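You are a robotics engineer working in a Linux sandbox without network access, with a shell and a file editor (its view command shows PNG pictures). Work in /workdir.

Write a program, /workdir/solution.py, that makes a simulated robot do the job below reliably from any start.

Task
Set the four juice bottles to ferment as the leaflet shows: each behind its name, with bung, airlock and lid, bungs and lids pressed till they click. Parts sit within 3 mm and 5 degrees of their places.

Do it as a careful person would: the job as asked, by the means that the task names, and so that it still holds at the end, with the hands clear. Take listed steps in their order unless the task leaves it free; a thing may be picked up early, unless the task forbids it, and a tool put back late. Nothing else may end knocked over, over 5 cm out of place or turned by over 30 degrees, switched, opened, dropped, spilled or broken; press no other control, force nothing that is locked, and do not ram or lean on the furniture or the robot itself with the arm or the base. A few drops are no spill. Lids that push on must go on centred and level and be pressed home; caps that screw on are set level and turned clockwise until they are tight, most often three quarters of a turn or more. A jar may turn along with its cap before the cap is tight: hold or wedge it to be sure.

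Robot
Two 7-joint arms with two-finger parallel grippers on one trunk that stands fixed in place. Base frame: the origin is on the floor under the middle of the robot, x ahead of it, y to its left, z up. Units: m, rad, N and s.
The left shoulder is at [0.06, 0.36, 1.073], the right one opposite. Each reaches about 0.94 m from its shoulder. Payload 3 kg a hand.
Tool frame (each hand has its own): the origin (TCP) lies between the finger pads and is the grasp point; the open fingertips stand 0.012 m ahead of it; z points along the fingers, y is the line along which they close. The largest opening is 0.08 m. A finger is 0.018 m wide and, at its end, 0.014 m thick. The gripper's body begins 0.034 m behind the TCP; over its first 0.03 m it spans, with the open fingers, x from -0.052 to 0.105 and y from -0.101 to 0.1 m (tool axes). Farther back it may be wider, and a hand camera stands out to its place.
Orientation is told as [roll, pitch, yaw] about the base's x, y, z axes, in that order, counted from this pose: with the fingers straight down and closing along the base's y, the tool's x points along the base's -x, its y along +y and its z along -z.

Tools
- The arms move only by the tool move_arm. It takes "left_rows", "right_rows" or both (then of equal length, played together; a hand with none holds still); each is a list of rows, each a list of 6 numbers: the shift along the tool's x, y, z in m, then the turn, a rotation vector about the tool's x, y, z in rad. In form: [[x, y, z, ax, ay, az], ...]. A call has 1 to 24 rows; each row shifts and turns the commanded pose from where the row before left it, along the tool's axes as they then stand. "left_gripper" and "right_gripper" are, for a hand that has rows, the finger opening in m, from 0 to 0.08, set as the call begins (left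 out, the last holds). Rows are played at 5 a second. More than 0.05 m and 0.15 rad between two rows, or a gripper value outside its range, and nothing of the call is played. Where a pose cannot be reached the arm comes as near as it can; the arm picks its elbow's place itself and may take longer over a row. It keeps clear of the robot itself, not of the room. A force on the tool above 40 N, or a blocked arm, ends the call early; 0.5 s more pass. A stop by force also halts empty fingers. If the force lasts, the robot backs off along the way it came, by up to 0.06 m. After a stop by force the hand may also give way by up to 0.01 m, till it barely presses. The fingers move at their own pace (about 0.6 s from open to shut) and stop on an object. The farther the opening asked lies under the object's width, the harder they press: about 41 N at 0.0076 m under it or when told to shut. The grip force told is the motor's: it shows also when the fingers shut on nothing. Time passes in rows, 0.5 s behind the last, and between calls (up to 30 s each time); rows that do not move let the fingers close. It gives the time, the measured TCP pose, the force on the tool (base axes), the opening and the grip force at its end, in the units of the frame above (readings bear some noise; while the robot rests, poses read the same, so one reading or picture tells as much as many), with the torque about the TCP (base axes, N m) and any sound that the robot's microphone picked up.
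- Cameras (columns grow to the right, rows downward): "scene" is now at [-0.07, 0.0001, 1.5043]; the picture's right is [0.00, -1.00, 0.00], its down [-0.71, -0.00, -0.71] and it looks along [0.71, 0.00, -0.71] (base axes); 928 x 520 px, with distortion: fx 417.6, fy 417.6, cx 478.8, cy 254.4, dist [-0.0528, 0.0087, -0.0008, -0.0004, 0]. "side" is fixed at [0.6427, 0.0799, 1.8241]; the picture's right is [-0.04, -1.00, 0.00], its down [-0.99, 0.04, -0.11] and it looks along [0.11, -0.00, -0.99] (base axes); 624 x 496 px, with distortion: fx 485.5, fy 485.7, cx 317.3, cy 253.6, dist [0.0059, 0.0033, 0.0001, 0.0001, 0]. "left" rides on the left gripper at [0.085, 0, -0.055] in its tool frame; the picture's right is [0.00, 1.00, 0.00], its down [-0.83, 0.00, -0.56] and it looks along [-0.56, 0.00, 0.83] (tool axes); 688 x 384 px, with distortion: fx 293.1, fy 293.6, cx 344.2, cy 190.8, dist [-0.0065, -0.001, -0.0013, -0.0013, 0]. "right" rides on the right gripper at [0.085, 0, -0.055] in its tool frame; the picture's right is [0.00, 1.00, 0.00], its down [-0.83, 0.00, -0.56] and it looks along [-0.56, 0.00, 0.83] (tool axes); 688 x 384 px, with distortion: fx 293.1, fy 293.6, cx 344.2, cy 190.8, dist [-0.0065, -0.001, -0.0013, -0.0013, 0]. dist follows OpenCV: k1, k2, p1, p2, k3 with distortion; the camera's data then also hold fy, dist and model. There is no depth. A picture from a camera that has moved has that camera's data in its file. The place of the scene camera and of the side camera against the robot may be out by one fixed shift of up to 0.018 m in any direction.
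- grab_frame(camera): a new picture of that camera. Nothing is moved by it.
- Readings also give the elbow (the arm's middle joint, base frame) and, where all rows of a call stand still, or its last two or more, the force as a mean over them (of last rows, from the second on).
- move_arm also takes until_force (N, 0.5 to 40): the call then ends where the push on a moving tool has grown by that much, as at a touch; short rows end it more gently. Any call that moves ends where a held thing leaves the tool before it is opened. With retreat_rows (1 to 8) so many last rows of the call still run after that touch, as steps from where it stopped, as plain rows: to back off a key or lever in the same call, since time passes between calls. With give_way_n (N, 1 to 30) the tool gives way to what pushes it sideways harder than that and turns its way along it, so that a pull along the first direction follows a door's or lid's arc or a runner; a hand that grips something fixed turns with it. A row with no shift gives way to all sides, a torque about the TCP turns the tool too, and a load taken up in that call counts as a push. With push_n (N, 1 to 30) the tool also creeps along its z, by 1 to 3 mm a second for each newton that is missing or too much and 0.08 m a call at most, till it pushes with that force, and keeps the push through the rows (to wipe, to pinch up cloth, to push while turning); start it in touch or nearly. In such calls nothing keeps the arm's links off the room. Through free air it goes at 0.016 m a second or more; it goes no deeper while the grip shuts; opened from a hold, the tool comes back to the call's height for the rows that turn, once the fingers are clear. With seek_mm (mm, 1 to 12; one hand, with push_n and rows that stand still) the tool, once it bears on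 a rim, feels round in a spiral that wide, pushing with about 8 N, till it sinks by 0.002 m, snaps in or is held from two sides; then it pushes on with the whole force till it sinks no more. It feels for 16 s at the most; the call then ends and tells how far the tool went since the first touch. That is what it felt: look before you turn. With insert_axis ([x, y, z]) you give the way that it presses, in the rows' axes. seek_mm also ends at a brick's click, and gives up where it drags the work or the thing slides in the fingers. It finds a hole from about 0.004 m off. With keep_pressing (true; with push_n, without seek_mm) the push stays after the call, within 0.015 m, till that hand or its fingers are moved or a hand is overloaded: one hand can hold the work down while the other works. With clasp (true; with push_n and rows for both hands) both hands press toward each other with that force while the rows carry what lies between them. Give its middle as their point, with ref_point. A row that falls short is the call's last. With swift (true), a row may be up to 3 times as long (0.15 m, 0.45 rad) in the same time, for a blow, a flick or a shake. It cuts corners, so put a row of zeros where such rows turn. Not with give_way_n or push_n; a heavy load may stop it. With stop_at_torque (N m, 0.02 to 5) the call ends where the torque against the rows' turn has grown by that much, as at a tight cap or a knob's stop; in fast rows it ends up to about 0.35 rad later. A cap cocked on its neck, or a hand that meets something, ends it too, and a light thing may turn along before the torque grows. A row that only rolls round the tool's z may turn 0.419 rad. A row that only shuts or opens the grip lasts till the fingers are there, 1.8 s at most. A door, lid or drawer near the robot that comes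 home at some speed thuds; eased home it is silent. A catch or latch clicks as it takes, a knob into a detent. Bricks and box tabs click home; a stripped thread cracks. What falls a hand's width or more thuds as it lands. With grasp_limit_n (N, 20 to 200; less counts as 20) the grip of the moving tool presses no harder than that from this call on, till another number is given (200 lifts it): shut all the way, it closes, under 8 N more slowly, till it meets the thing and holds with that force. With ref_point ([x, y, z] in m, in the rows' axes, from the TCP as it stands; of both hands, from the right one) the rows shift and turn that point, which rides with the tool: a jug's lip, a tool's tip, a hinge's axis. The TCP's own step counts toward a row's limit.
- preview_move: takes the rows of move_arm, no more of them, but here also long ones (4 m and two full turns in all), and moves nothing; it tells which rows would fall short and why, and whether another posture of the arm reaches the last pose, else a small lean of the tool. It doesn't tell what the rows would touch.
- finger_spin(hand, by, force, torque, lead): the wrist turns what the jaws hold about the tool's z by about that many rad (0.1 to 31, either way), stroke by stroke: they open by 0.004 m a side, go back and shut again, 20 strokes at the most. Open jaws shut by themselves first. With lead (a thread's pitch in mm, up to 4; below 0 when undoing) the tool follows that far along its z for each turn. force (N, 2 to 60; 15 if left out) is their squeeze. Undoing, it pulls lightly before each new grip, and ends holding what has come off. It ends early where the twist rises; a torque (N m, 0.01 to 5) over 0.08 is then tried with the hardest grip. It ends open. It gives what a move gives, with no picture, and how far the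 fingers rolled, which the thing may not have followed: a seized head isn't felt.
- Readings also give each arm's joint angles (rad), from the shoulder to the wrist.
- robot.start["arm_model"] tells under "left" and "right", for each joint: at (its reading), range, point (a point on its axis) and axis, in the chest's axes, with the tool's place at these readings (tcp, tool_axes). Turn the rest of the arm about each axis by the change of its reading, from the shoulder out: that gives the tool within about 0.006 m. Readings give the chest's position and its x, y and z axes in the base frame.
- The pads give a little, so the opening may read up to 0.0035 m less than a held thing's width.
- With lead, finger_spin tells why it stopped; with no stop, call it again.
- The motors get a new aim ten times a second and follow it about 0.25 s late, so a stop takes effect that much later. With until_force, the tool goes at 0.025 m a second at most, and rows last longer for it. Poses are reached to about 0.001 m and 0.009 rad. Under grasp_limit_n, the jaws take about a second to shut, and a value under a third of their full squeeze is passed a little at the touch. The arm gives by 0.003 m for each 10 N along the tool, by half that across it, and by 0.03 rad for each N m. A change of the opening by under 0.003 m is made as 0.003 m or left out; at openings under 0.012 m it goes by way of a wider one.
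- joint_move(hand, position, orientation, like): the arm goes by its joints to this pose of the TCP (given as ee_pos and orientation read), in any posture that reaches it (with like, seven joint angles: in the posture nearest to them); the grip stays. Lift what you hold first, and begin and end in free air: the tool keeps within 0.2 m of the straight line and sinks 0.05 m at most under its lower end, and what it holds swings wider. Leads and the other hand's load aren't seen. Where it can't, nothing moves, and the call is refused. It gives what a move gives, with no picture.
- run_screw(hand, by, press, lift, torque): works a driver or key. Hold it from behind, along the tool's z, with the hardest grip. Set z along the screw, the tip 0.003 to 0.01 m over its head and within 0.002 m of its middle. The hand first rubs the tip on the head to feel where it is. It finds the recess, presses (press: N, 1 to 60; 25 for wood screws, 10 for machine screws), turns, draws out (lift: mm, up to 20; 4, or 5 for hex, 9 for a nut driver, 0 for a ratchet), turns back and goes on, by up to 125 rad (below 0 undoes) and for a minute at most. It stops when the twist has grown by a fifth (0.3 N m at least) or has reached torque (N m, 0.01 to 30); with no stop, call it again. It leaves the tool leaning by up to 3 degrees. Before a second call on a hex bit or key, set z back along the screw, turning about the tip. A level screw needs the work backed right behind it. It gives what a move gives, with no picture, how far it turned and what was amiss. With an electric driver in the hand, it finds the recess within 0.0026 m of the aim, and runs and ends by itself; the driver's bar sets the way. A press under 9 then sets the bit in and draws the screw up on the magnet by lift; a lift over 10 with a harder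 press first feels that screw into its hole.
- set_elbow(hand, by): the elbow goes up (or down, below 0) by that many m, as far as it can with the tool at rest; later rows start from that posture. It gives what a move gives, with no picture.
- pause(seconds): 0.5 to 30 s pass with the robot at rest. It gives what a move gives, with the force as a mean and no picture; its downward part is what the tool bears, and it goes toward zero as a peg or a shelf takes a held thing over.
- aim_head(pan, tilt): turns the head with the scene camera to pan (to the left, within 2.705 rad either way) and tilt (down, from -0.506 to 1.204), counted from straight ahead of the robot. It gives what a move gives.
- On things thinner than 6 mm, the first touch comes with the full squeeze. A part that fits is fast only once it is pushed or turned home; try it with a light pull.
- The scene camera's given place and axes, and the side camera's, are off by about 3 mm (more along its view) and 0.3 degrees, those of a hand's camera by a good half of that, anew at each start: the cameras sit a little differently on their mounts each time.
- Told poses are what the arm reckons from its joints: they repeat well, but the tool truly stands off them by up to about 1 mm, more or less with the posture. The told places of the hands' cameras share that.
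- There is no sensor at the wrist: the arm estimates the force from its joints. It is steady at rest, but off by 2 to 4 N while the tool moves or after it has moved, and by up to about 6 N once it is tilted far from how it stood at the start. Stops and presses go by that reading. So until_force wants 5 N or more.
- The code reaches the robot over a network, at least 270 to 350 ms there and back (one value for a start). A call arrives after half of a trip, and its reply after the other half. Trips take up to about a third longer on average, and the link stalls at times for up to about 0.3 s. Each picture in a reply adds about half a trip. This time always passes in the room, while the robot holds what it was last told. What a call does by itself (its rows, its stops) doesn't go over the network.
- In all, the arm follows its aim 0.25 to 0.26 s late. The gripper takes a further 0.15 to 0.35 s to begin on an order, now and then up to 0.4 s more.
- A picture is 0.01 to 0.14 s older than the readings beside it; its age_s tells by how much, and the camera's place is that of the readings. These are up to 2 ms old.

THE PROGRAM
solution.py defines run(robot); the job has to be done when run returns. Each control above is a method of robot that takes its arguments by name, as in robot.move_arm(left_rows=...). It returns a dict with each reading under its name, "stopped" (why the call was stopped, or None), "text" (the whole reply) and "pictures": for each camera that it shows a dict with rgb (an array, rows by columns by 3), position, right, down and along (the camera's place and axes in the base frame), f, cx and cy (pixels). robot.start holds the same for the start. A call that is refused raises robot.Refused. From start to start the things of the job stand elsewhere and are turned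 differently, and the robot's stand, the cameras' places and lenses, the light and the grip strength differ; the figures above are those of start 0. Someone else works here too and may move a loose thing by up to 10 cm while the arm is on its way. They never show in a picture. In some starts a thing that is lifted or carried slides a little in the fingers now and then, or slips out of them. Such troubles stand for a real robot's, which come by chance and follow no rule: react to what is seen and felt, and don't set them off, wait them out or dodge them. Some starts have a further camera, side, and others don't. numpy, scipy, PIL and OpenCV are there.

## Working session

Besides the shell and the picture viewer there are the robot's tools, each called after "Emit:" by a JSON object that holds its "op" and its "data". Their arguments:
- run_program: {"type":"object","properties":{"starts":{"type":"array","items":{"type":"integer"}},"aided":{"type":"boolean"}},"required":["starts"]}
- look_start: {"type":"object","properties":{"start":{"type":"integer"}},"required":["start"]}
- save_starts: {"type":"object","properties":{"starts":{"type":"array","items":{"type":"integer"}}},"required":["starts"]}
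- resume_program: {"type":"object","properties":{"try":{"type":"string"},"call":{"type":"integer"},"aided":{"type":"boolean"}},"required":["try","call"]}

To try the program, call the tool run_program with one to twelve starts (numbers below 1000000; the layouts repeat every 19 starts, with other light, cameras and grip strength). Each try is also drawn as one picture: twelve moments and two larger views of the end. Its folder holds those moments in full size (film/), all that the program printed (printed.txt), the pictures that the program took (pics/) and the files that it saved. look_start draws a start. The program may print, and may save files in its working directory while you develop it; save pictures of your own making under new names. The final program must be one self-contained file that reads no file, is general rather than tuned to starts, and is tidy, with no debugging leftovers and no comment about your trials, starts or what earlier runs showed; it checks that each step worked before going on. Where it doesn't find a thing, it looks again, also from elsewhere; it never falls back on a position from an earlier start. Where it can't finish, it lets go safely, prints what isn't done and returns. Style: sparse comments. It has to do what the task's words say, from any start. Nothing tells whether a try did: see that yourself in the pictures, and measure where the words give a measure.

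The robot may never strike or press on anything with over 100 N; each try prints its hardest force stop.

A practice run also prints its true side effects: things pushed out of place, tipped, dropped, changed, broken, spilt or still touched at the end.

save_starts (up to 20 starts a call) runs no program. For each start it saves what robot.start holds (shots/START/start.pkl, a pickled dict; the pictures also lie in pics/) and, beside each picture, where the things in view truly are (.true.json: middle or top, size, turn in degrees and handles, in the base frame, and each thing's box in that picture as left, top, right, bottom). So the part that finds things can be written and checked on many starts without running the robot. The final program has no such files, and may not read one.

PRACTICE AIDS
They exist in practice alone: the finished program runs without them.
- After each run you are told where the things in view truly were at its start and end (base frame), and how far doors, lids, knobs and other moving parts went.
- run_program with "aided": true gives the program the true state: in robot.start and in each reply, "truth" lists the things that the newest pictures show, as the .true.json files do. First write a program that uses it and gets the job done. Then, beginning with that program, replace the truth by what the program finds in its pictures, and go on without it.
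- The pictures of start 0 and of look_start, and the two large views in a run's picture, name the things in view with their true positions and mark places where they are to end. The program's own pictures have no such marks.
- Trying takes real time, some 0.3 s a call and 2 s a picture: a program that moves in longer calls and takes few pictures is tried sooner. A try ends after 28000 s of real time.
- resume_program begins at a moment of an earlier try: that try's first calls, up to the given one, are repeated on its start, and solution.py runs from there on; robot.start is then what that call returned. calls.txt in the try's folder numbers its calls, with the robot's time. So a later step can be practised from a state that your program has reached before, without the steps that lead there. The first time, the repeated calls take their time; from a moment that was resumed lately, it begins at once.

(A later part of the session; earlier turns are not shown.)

View /workdir/dev/a.png

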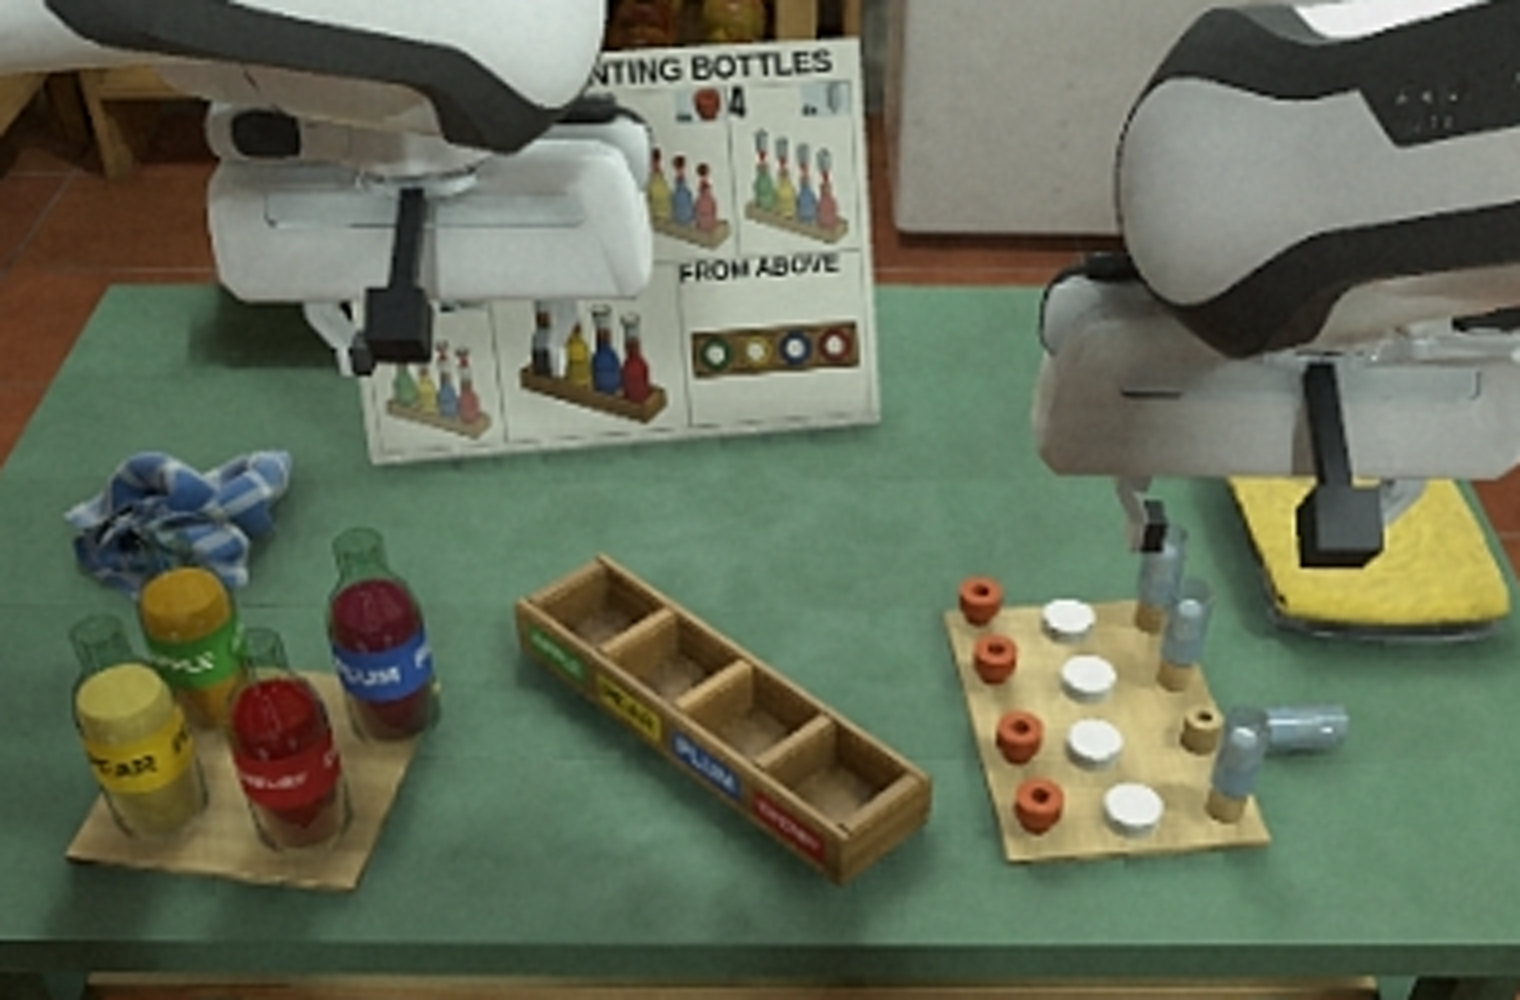

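View /workdir/dev/b.png

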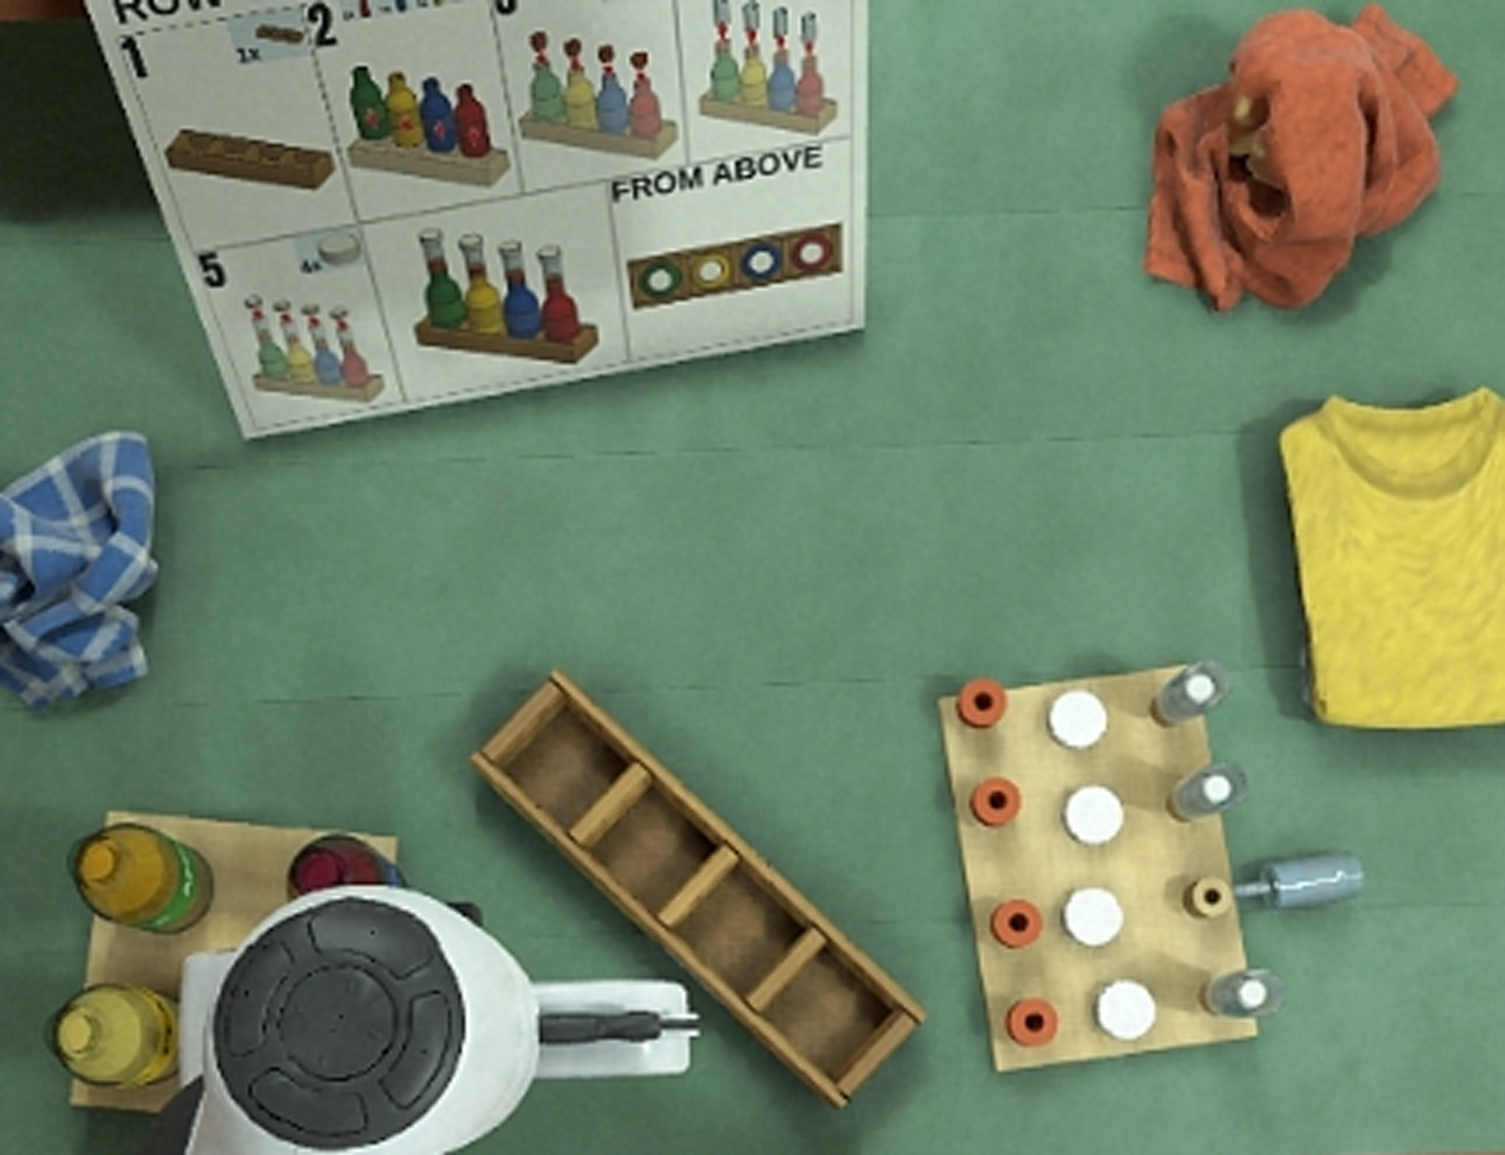

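```bash
cd /workdir; python3 - <<'E'
import cv2, numpy as np
for k,rng in enumerate([range(1,7),range(7,13),range(13,19)]):
    ims=[]
    for s in rng:
        im=cv2.imread(f'shots/{s}/pics/000_scene.png')
        print(s,im.shape, cv2.imread(f'shots/{s}/pics/000_left.png').shape)
        h,w=im.shape[:2]
        im=im[int(h*.12):int(h*.66),int(w*.24):int(w*.76)]
        im=cv2.resize(im,(900,524),interpolation=cv2.INTER_CUBIC)
        cv2.putText(im,str(s),(10,30),0,1,(0,255,255),2)
        ims.append(im)
    cv2.imwrite(f'dev/m{k}.png',np.vstack([np.hstack(ims[i:i+2]) for i in (0,2,4)]))
E
```

```text
1 (520, 928, 3) (384, 688, 3)
2 (520, 928, 3) (384, 688, 3)
3 (520, 928, 3) (384, 688, 3)
4 (520, 928, 3) (384, 688, 3)
5 (520, 928, 3) (384, 688, 3)
6 (520, 928, 3) (384, 688, 3)
7 (520, 928, 3) (384, 688, 3)
8 (520, 928, 3) (384, 688, 3)
9 (520, 928, 3) (384, 688, 3)
10 (520, 928, 3) (384, 688, 3)
11 (520, 928, 3) (384, 688, 3)
12 (520, 928, 3) (384, 688, 3)
13 (520, 928, 3) (384, 688, 3)
14 (520, 928, 3) (384, 688, 3)
15 (520, 928, 3) (384, 688, 3)
16 (520, 928, 3) (384, 688, 3)
17 (520, 928, 3) (384, 688, 3)
18 (520, 928, 3) (384, 688, 3)
```

View /workdir/dev/m0.png

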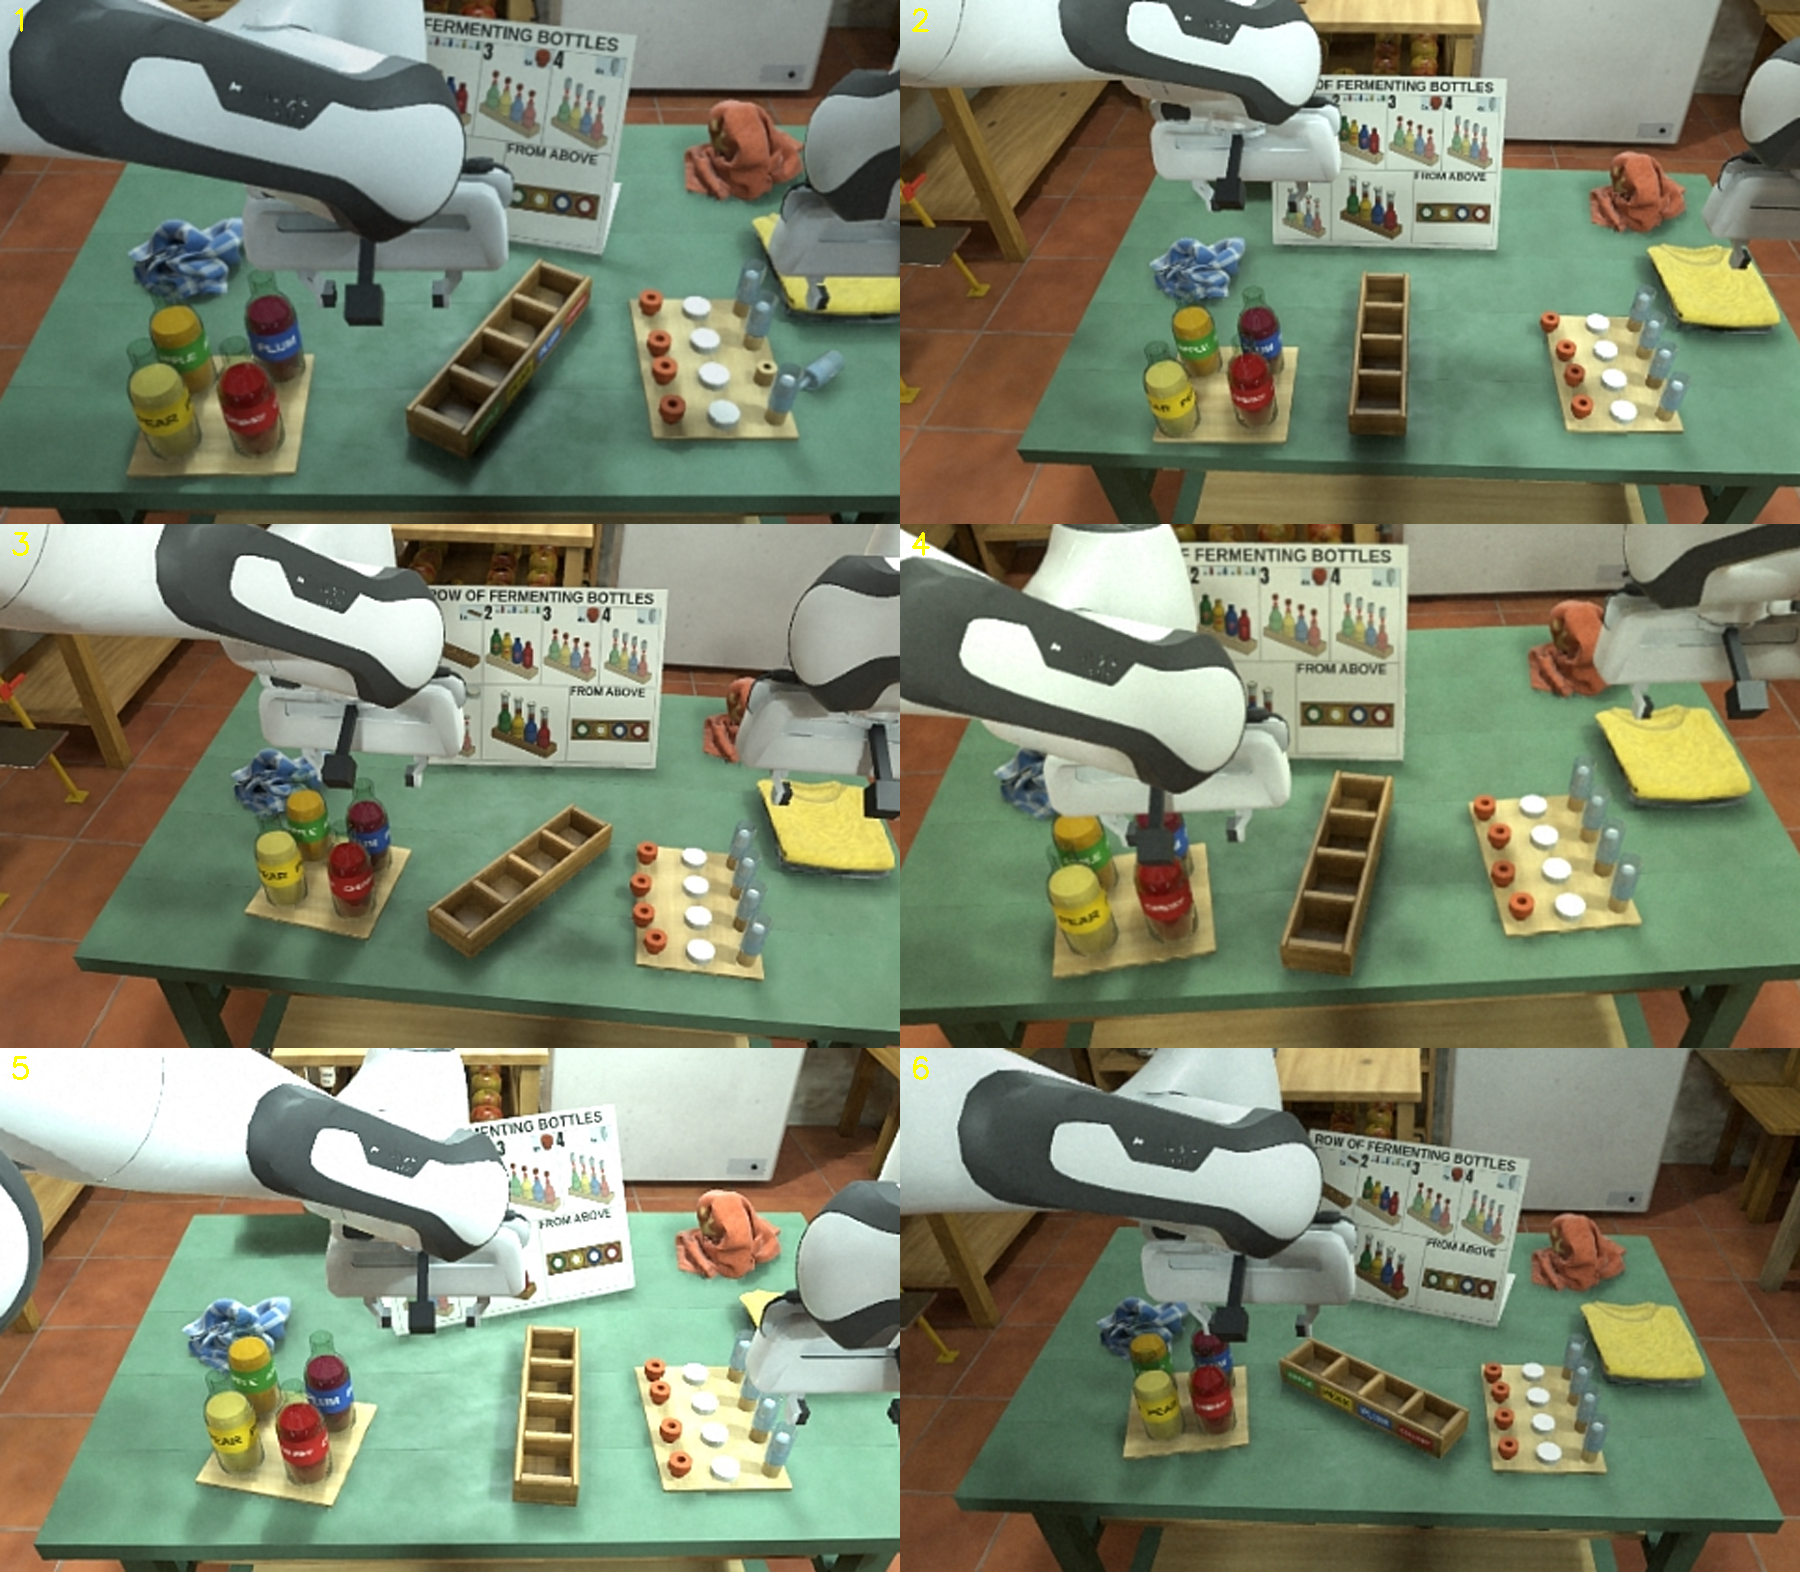

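View /workdir/dev/m1.png

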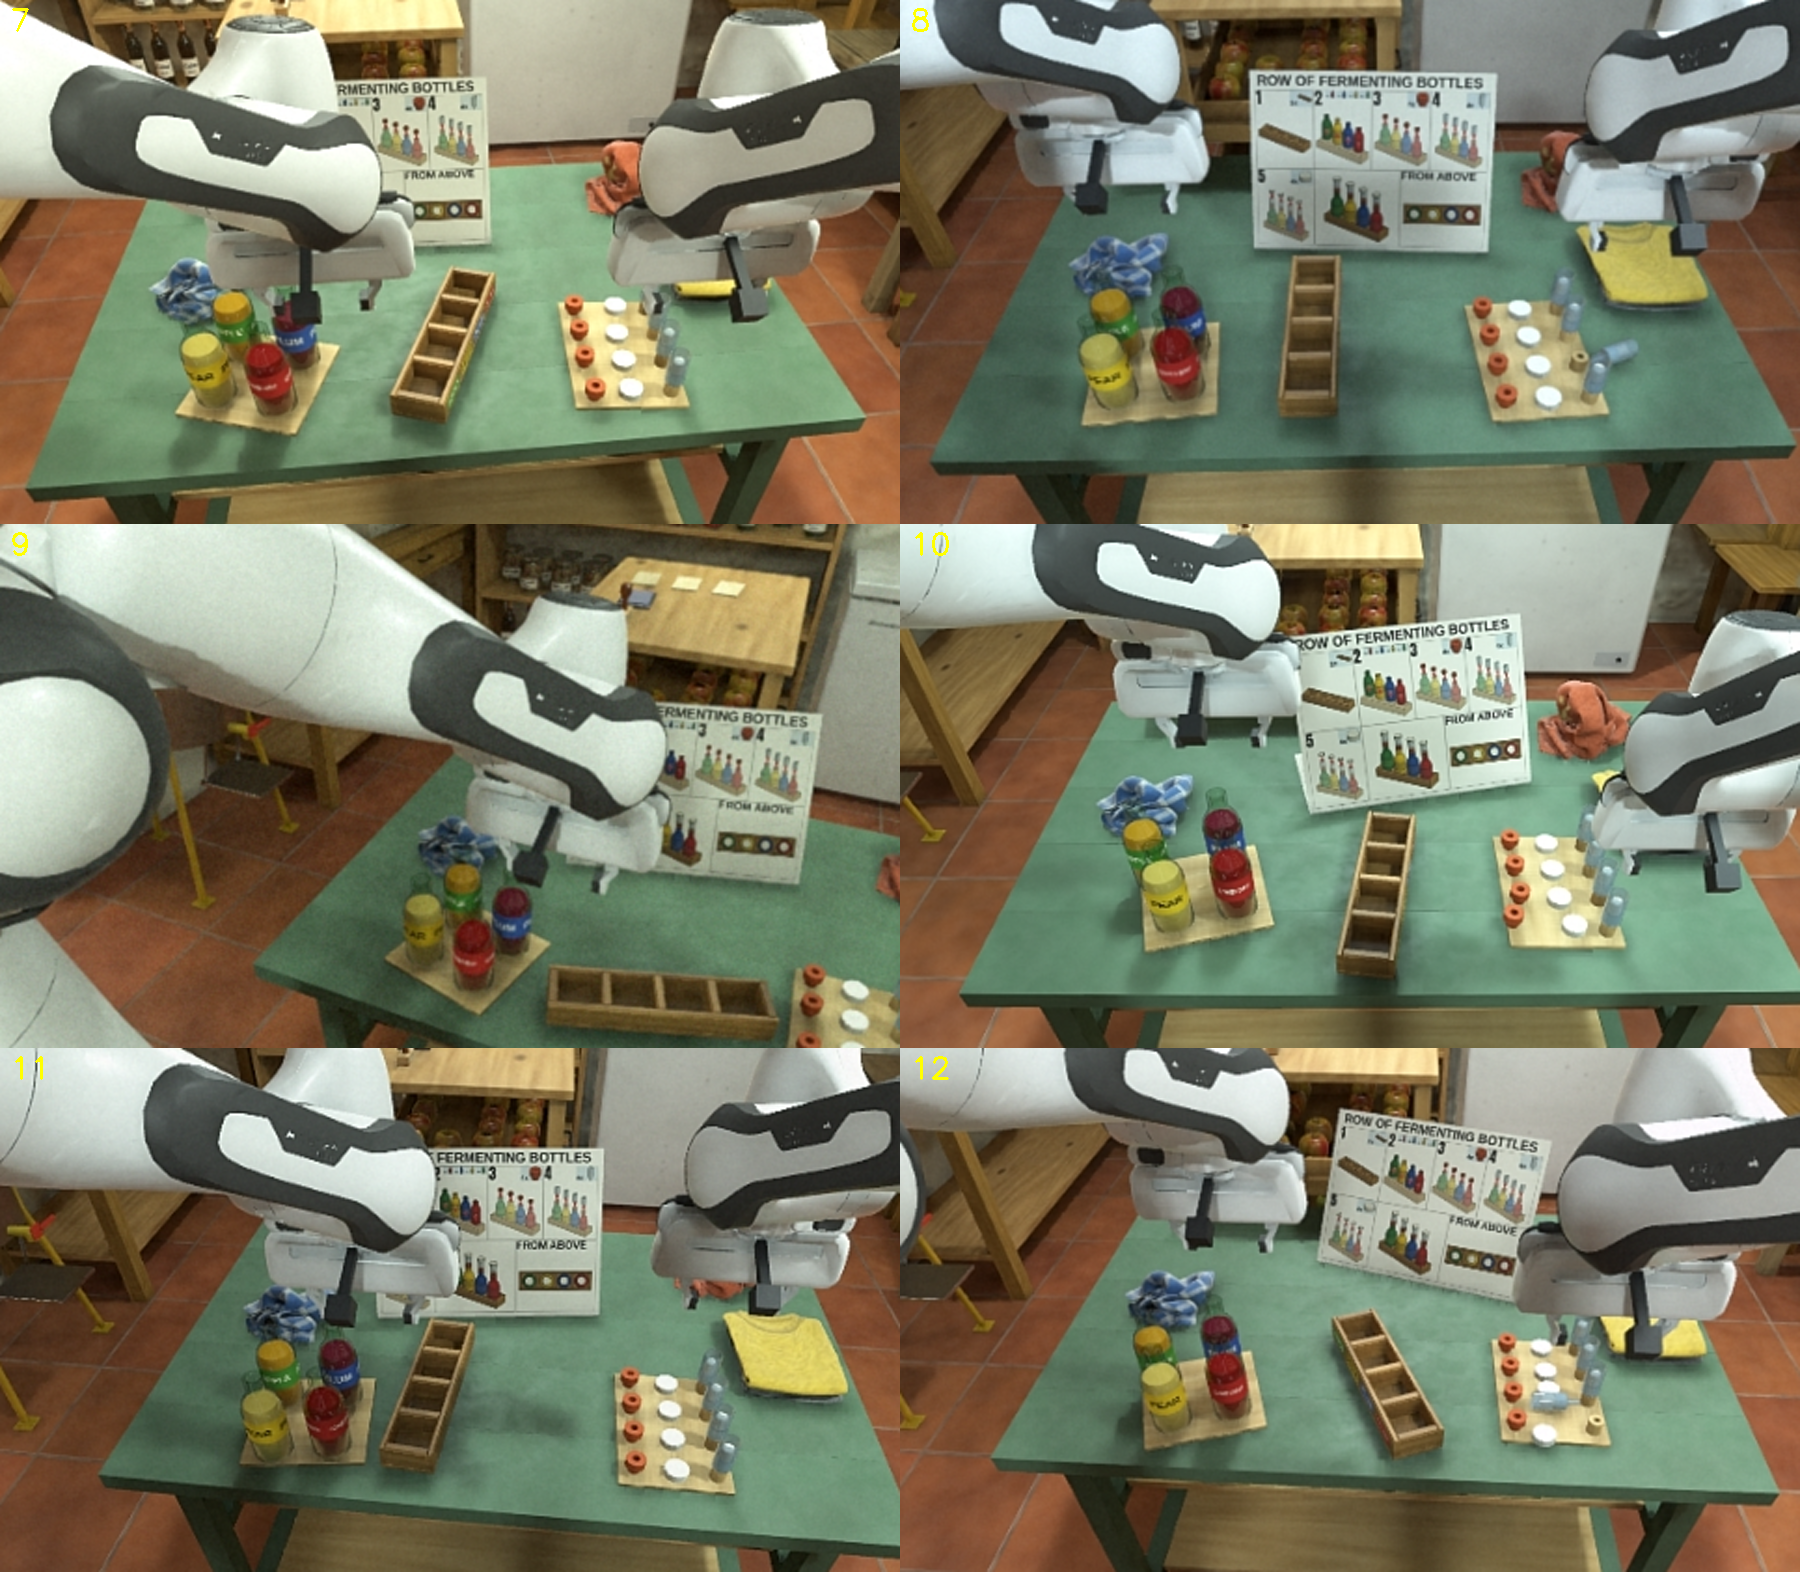

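View /workdir/dev/m2.png

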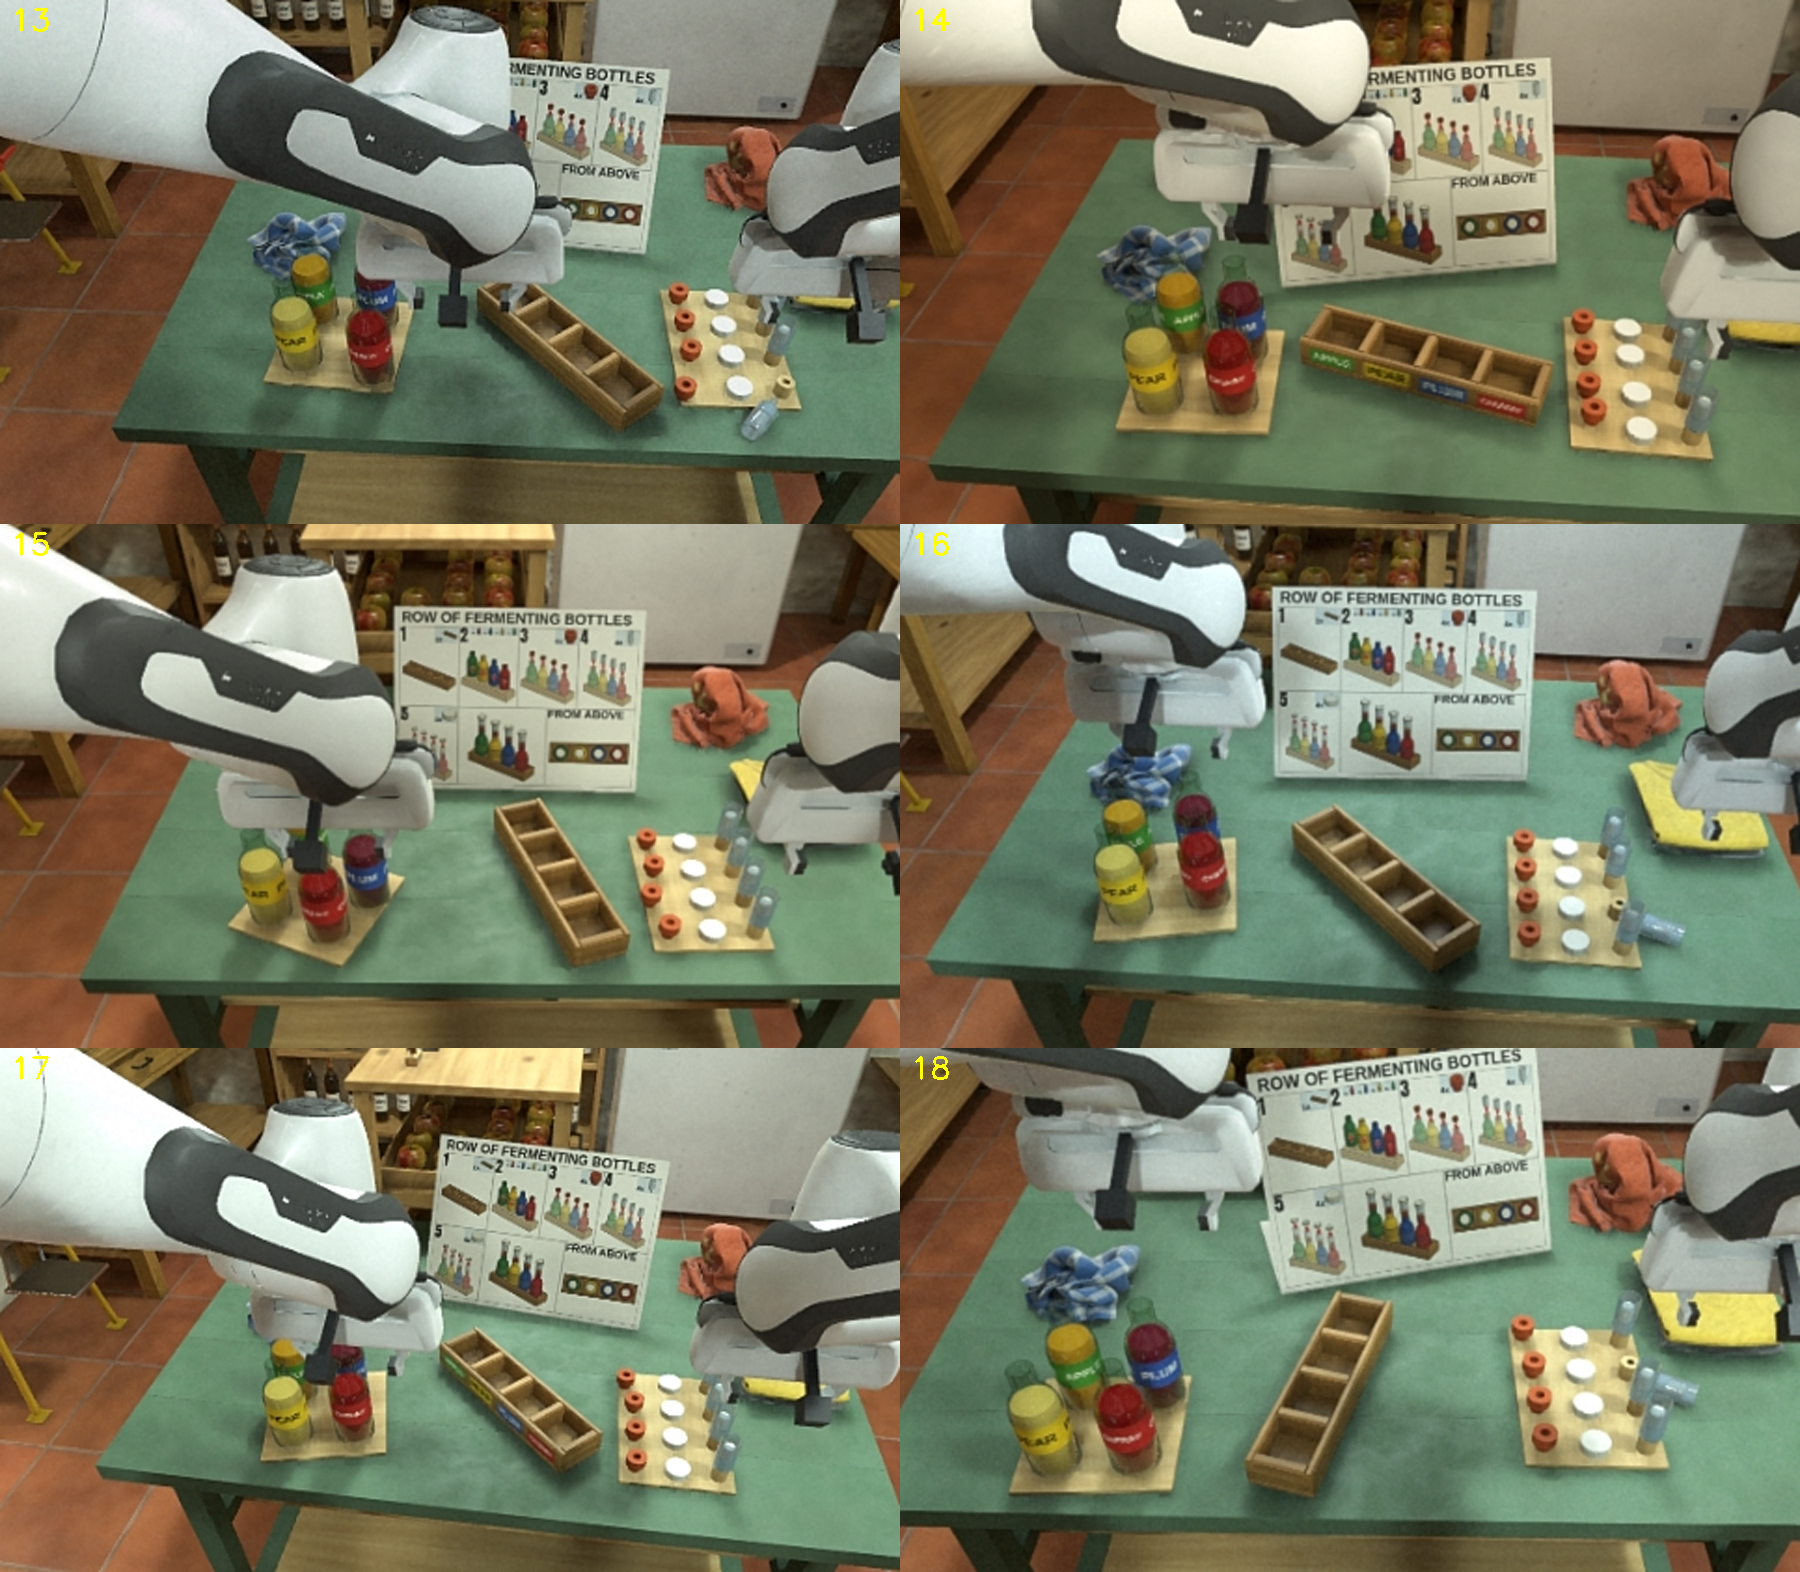

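```bash
cd /workdir; cat > dev/truth.py <<'E'
import json,glob,numpy as np
def things(s):
    th={}
    for f in glob.glob(f'/workdir/shots/{s}/pics/*.true.json'):
        for t in json.load(open(f))['things']:
            th[(t['name'],tuple(t['centre']))]=t
    return [th[k] for k in sorted(th)]
E
python3 - <<'E'
import sys; sys.path.insert(0,'dev')
from truth import *
S={'L':np.array([.06,.36]),'R':np.array([.06,-.36])}
for s in range(19):
    th=things(s)
    st=[t for t in th if 'stand' in t['name']][0]
    a=np.radians(st['yaw']); u=np.array([np.cos(a),np.sin(a)])
    out=[]
    for k in (-1.5,-.5,.5,1.5):
        p=np.array(st['centre'][:2])+k*.078*u
        out.append('%.2f/%.2f'%tuple(np.linalg.norm(p-S[h]) for h in 'LR'))
    f=lambda n,h:' '.join('%.2f'%v for v in sorted(np.linalg.norm(np.array(t['centre'][:2])-S[h]) for t in th if n in t['name']))
    print(s,' '.join(out),'| bungR',f('bung','R'),'L',f('bung','L')[:9],'| lidR',f('lid','R')[-4:],'L',f('lid','L')[:4],'| airR',f('clear','R')[-4:],'L',f('clear','L')[:4],'| botL',f('juice','L')[-4:],'R',f('juice','R'))
E
cat > solution.py <<'E'
import time, pickle
import numpy as np
from scipy.spatial.transform import Rotation as Rot
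R0=np.diag([-1.,1,-1])
def rot(o): return Rot.from_euler('xyz',o).as_matrix()@R0
def rows(p,R,p1,R1):
    w=Rot.from_matrix(R.T@R1).as_rotvec()
    n=max(1,int(np.ceil(max(np.linalg.norm(p1-p)/.045,np.linalg.norm(w)/.14))))
    out=[]
    for i in range(n):
        out.append(list(R.T@(p1-p0(p,p1,i,n))*0+R.T@((p1-p)/n))+list(w/n))
        R=R@Rot.from_rotvec(w/n).as_matrix()
    return [[float(x) for x in r] for r in out]
def p0(*a): return 0
def run(robot):
    st=robot.start
    print([k for k in st], st.get('truth'))
    last=[st]
    def go(h,p,o,**k):
        r=last[0]
        rs=rows(np.array(r[h+'_ee_pos']),rot(r[h+'_orientation']),np.array(p),rot(o))
        for i in range(0,len(rs),24):
            t=time.time()
            r=robot.move_arm(**{h+'_rows':rs[i:i+24]},**k)
            print('go',h,p,o,len(rs),'real',round(time.time()-t,2),'clock',r['clock'],r[h+'_ee_pos'],r[h+'_orientation'],r['stopped'],list(r['pictures']))
        last[0]=r
        return r
    def shot(c):
        t=time.time(); r=robot.grab_frame(camera=c); print('shot',round(time.time()-t,2),list(r.keys()),list(r['pictures']))
        return r
    r=go('left',[.55,.45,1.05],[0,0,0]); print(r['text']); print([k for k in r])
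    r=go('right',[.62,-.22,.86],[0,0,0])
    r=shot('right'); print(r['text'])
    r=robot.preview_move(right_rows=[[-.3,0,0,0,0,0]]); print(r)
    r=go('right',[.667,-.286,.84],[0,0,0])
    r=go('right',[.654,-.162,.84],[0,0,0])
    r=go('right',[.654,-.162,.785],[0,0,0])
    r=go('right',[.654,-.162,.86],[0,0,0])
    r=go('right',[.72,-.30,.86],[0,.0,0])
    r=go('right',[.72,-.30,.95],[0,.0,0])
    r=go('right',[.66,-.05,.95],[0,.0,0])
    r=go('right',[.70,0.0,.90],[0,.0,.78])
    r=go('right',[.55,-.1,1.05],[0,0,0])
    r=go('left',[.652,.302,.92],[0,0,0])
    r=go('left',[.55,.45,1.05],[0,0,0])
    shot('scene')
E
```

```text
0 0.80/0.91 0.77/0.83 0.74/0.76 0.72/0.68 | bungR 0.63 0.69 0.77 0.83 L 0.79 0.84 | lidR 0.74 L 0.84 | airR 0.80 L 0.89 | botL 0.70 R 0.89 0.93 0.97 1.02
1 0.65/0.68 0.73/0.71 0.80/0.76 0.88/0.81 | bungR 0.57 0.63 0.68 0.76 L 0.81 0.85 | lidR 0.69 L 0.85 | airR 0.75 L 0.90 | botL 0.65 R 0.81 0.88 0.88 0.94
2 0.63/0.66 0.70/0.73 0.77/0.80 0.84/0.87 | bungR 0.55 0.61 0.67 0.73 L 0.83 0.87 | lidR 0.67 L 0.87 | airR 0.73 L 0.92 | botL 0.64 R 0.77 0.84 0.84 0.91
3 0.85/0.82 0.78/0.78 0.70/0.75 0.62/0.73 | bungR 0.59 0.64 0.69 0.76 L 0.75 0.78 | lidR 0.69 L 0.79 | airR 0.74 L 0.84 | botL 0.69 R 0.86 0.92 0.94 1.00
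4 0.84/0.82 0.76/0.76 0.69/0.70 0.61/0.65 | bungR 0.56 0.62 0.69 0.74 L 0.79 0.82 | lidR 0.68 L 0.84 | airR 0.74 L 0.89 | botL 0.66 R 0.79 0.85 0.87 0.93
5 0.72/0.61 0.78/0.68 0.85/0.75 0.92/0.82 | bungR 0.56 0.63 0.70 0.75 L 0.84 0.89 | lidR 0.68 L 0.89 | airR 0.75 L 0.94 | botL 0.70 R 0.80 0.86 0.88 0.96
6 0.82/0.93 0.80/0.86 0.79/0.79 0.78/0.72 | bungR 0.64 0.70 0.76 0.81 L 0.81 0.86 | lidR 0.74 L 0.85 | airR 0.80 L 0.89 | botL 0.75 R 0.91 0.96 1.00 1.05
7 0.71/0.70 0.79/0.75 0.87/0.81 0.94/0.87 | bungR 0.59 0.66 0.72 0.78 L 0.85 0.90 | lidR 0.71 L 0.89 | airR 0.77 L 0.94 | botL 0.74 R 0.84 0.89 0.92 0.97
8 0.63/0.71 0.70/0.77 0.77/0.84 0.85/0.91 | bungR 0.55 0.62 0.68 0.74 L 0.78 0.82 | lidR 0.67 L 0.83 | airR 0.73 L 0.88 | botL 0.67 R 0.84 0.90 0.90 0.97
9 0.75/0.72 0.69/0.74 0.64/0.76 0.59/0.80 | bungR 0.61 0.65 0.72 0.78 L 0.74 0.77 | lidR 0.71 L 0.78 | airR 0.75 L 0.82 | botL 0.67 R 0.90 0.94 0.99 1.03
10 0.63/0.64 0.70/0.70 0.77/0.76 0.84/0.83 | bungR 0.60 0.64 0.70 0.76 L 0.80 0.85 | lidR 0.69 L 0.86 | airR 0.75 L 0.90 | botL 0.71 R 0.84 0.89 0.92 0.99
11 0.81/0.94 0.74/0.88 0.66/0.82 0.58/0.77 | bungR 0.58 0.64 0.70 0.76 L 0.75 0.80 | lidR 0.68 L 0.80 | airR 0.74 L 0.84 | botL 0.65 R 0.85 0.91 0.93 0.99
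12 0.85/0.92 0.79/0.84 0.74/0.76 0.69/0.69 | bungR 0.64 0.70 0.76 0.82 L 0.81 0.86 | lidR 0.74 L 0.82 | airR 0.80 L 0.89 | botL 0.71 R 0.89 0.94 0.98 1.02
13 0.75/0.57 0.76/0.64 0.78/0.72 0.81/0.79 | bungR 0.55 0.63 0.69 0.75 L 0.82 0.89 | lidR 0.68 L 0.89 | airR 0.75 L 0.88 | botL 0.70 R 0.79 0.88 0.88 0.94
14 0.78/0.87 0.78/0.82 0.80/0.76 0.82/0.71 | bungR 0.64 0.69 0.75 0.81 L 0.85 0.88 | lidR 0.75 L 0.87 | airR 0.79 L 0.92 | botL 0.73 R 0.86 0.93 0.94 1.00
15 0.78/0.61 0.82/0.69 0.86/0.77 0.91/0.85 | bungR 0.59 0.66 0.72 0.78 L 0.86 0.89 | lidR 0.71 L 0.91 | airR 0.78 L 0.95 | botL 0.73 R 0.82 0.83 0.90 0.95
16 0.70/0.67 0.73/0.75 0.76/0.82 0.79/0.90 | bungR 0.62 0.68 0.74 0.80 L 0.78 0.83 | lidR 0.72 L 0.82 | airR 0.77 L 0.86 | botL 0.72 R 0.90 0.96 0.98 1.03
17 0.79/0.92 0.75/0.84 0.72/0.76 0.70/0.69 | bungR 0.61 0.66 0.72 0.78 L 0.74 0.79 | lidR 0.71 L 0.78 | airR 0.75 L 0.82 | botL 0.65 R 0.88 0.94 0.96 1.01
18 0.81/0.86 0.74/0.81 0.66/0.76 0.58/0.72 | bungR 0.59 0.65 0.71 0.78 L 0.77 0.82 | lidR 0.70 L 0.82 | airR 0.75 L 0.86 | botL 0.64 R 0.85 0.91 0.93 0.98
```

Emit:
{"op": "run_program", "data": {"starts": [0], "aided": true}}

```text
start 0: the program ran to its end; ended at 27 s after 16 calls; force stops 0; side effects: none; picture: runs/002_start0/film.png
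truly, at the start (base frame, m): oak bottle stand middle [0.746, 0.046, 0.742], turned -135.0 degrees; apple juice bottle middle [0.76, 0.385, 0.803], turned -97.0 degrees; clear airlock middle [0.667, -0.286, 0.769], turned -84.0 degrees; pear juice bottle middle [0.664, 0.397, 0.803], turned -97.0 degrees; clear airlock middle [0.738, -0.338, 0.735], turned 7.0 degrees; plum juice bottle middle [0.748, 0.26, 0.803], turned -104.0 degrees; clear airlock middle [0.792, -0.273, 0.769], turned -84.0 degrees; cherry juice bottle middle [0.652, 0.302, 0.803], turned -97.0 degrees; clear airlock middle [0.855, -0.266, 0.769], turned -84.0 degrees; bored bung middle [0.654, -0.162, 0.741], turned -84.0 degrees; white airlock lid middle [0.66, -0.224, 0.735], turned -84.0 degrees; bored bung middle [0.717, -0.156, 0.741], turned -84.0 degrees; white airlock lid middle [0.72, -0.207, 0.735], turned -9.0 degrees; bored bung middle [0.795, -0.147, 0.741], turned 37.0 degrees; white airlock lid middle [0.786, -0.211, 0.735], turned -84.0 degrees; bored bung middle [0.859, -0.141, 0.741], turned -61.0 degrees
truly, at the end (base frame, m): oak bottle stand middle [0.746, 0.046, 0.742], turned -135.0 degrees; apple juice bottle middle [0.76, 0.385, 0.803], turned -97.0 degrees; clear airlock middle [0.667, -0.286, 0.769], turned -84.0 degrees; pear juice bottle middle [0.664, 0.397, 0.803], turned -97.0 degrees; clear airlock middle [0.738, -0.338, 0.735], turned 7.0 degrees; plum juice bottle middle [0.748, 0.26, 0.803], turned -104.0 degrees; clear airlock middle [0.792, -0.273, 0.769], turned -84.0 degrees; cherry juice bottle middle [0.652, 0.302, 0.803], turned -97.0 degrees; clear airlock middle [0.855, -0.266, 0.769], turned -84.0 degrees; bored bung middle [0.654, -0.162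, 0.741], turned -84.0 degrees; white airlock lid middle [0.66, -0.224, 0.735], turned -84.0 degrees; bored bung middle [0.717, -0.156, 0.741], turned -84.0 degrees; white airlock lid middle [0.72, -0.207, 0.735], turned -9.0 degrees; bored bung middle [0.795, -0.147, 0.741], turned 37.0 degrees; white airlock lid middle [0.786, -0.211, 0.735], turned -84.0 degrees; bored bung middle [0.859, -0.141, 0.741], turned -61.0 degrees
5, -0.266, 0.769], 'size': [0.03, 0.029, 0.078], 'yaw': -84.0, 'tilt': 0, 'foot_top_z': [0.73, 0.808]}, {'name': 'bored bung', 'centre': [0.654, -0.162, 0.741], 'size': [0.03, 0.029, 0.026], 'yaw': -84.0, 'tilt': 0, 'foot_top_z': [0.728, 0.754]}, {'name': 'white airlock lid', 'centre': [0.66, -0.224, 0.735], 'size': [0.037, 0.037, 0.013], 'yaw': -84.0, 'tilt': 0, 'foot_top_z': [0.728, 0.741]}, {'name': 'bored bung', 'centre': [0.717, -0.156, 0.741], 'size': [0.03, 0.029, 0.026], 'yaw': -84.0, 'tilt': 0, 'foot_top_z': [0.728, 0.754]}, {'name': 'white airlock lid', 'centre': [0.72, -0.207, 0.735], 'size': [0.037, 0.037, 0.013], 'yaw': -9.0, 'tilt': 0, 'foot_top_z': [0.728, 0.741]}, {'name': 'bored bung', 'centre': [0.795, -0.147, 0.741], 'size': [0.03, 0.029, 0.026], 'yaw': 37.0, 'tilt': 0, 'foot_top_z': [0.728, 0.754]}, {'name': 'white airlock lid', 'centre': [0.786, -0.211, 0.735], 'size': [0.037, 0.037, 0.013], 'yaw': -84.0, 'tilt': 0, 'foot_top_z': [0.728, 0.741]}, {'name': 'bored bung', 'centre': [0.859, -0.141, 0.741], 'size': [0.03, 0.029, 0.026], 'yaw': -61.0, 'tilt': 0, 'foot_top_z': [0.728, 0.754]}], 'pictures': {}}
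go right [0.667, -0.286, 0.84] [0, 0, 0] 2 real 0.94 clock 6.9 [0.6671, -0.2851, 0.8394] [0.002, 0.002, 0.002] None []
go right [0.654, -0.162, 0.84] [0, 0, 0] 3 real 1.08 clock 8.3 [0.6537, -0.1632, 0.8394] [-0.004, 0.0, -0.002] None []
go right [0.654, -0.162, 0.785] [0, 0, 0] 2 real 1.02 clock 9.7 [0.6545, -0.1613, 0.785] [0.0, 0.0, 0.0] None []
go right [0.654, -0.162, 0.86] [0, 0, 0] 2 real 0.98 clock 11.1 [0.6537, -0.1625, 0.8607] [0.0, -0.003, 0.0] None []
go right [0.72, -0.3, 0.86] [0, 0.0, 0] 4 real 1.51 clock 12.7 [0.7198, -0.2998, 0.8594] [0.002, -0.002, 0.002] None []
go right [0.72, -0.3, 0.95] [0, 0.0, 0] 3 real 1.0 clock 14.1 [0.7197, -0.3005, 0.95] [0.0, -0.003, 0.0] None []
go right [0.66, -0.05, 0.95] [0, 0.0, 0] 6 real 1.38 clock 16.1 [0.6616, -0.0499, 0.9493] [-0.003, 0.005, -0.005] None []
go right [0.7, 0.0, 0.9] [0, 0.0, 0.78] 6 real 1.62 clock 18.1 [0.6999, 0.0005, 0.9006] [-0.002, 0.0, 0.787] None []
go right [0.55, -0.1, 1.05] [0, 0, 0] 6 real 1.75 clock 20.9 [0.5494, -0.0982, 1.0496] [0.005, -0.003, 0.0] None []
go left [0.652, 0.302, 0.92] [0, 0, 0] 5 real 1.66 clock 23.5 [0.6509, 0.3043, 0.9205] [0.0, -0.002, -0.002] None []
go left [0.55, 0.45, 1.05] [0, 0, 0] 5 real 2.0 clock 26.1 [0.5511, 0.4479, 1.0499] [0.002, 0.002, -0.002] None []
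shot 0.98 ['stopped', 'text', 'taken', 'truth', 'pictures'] ['scene']
```

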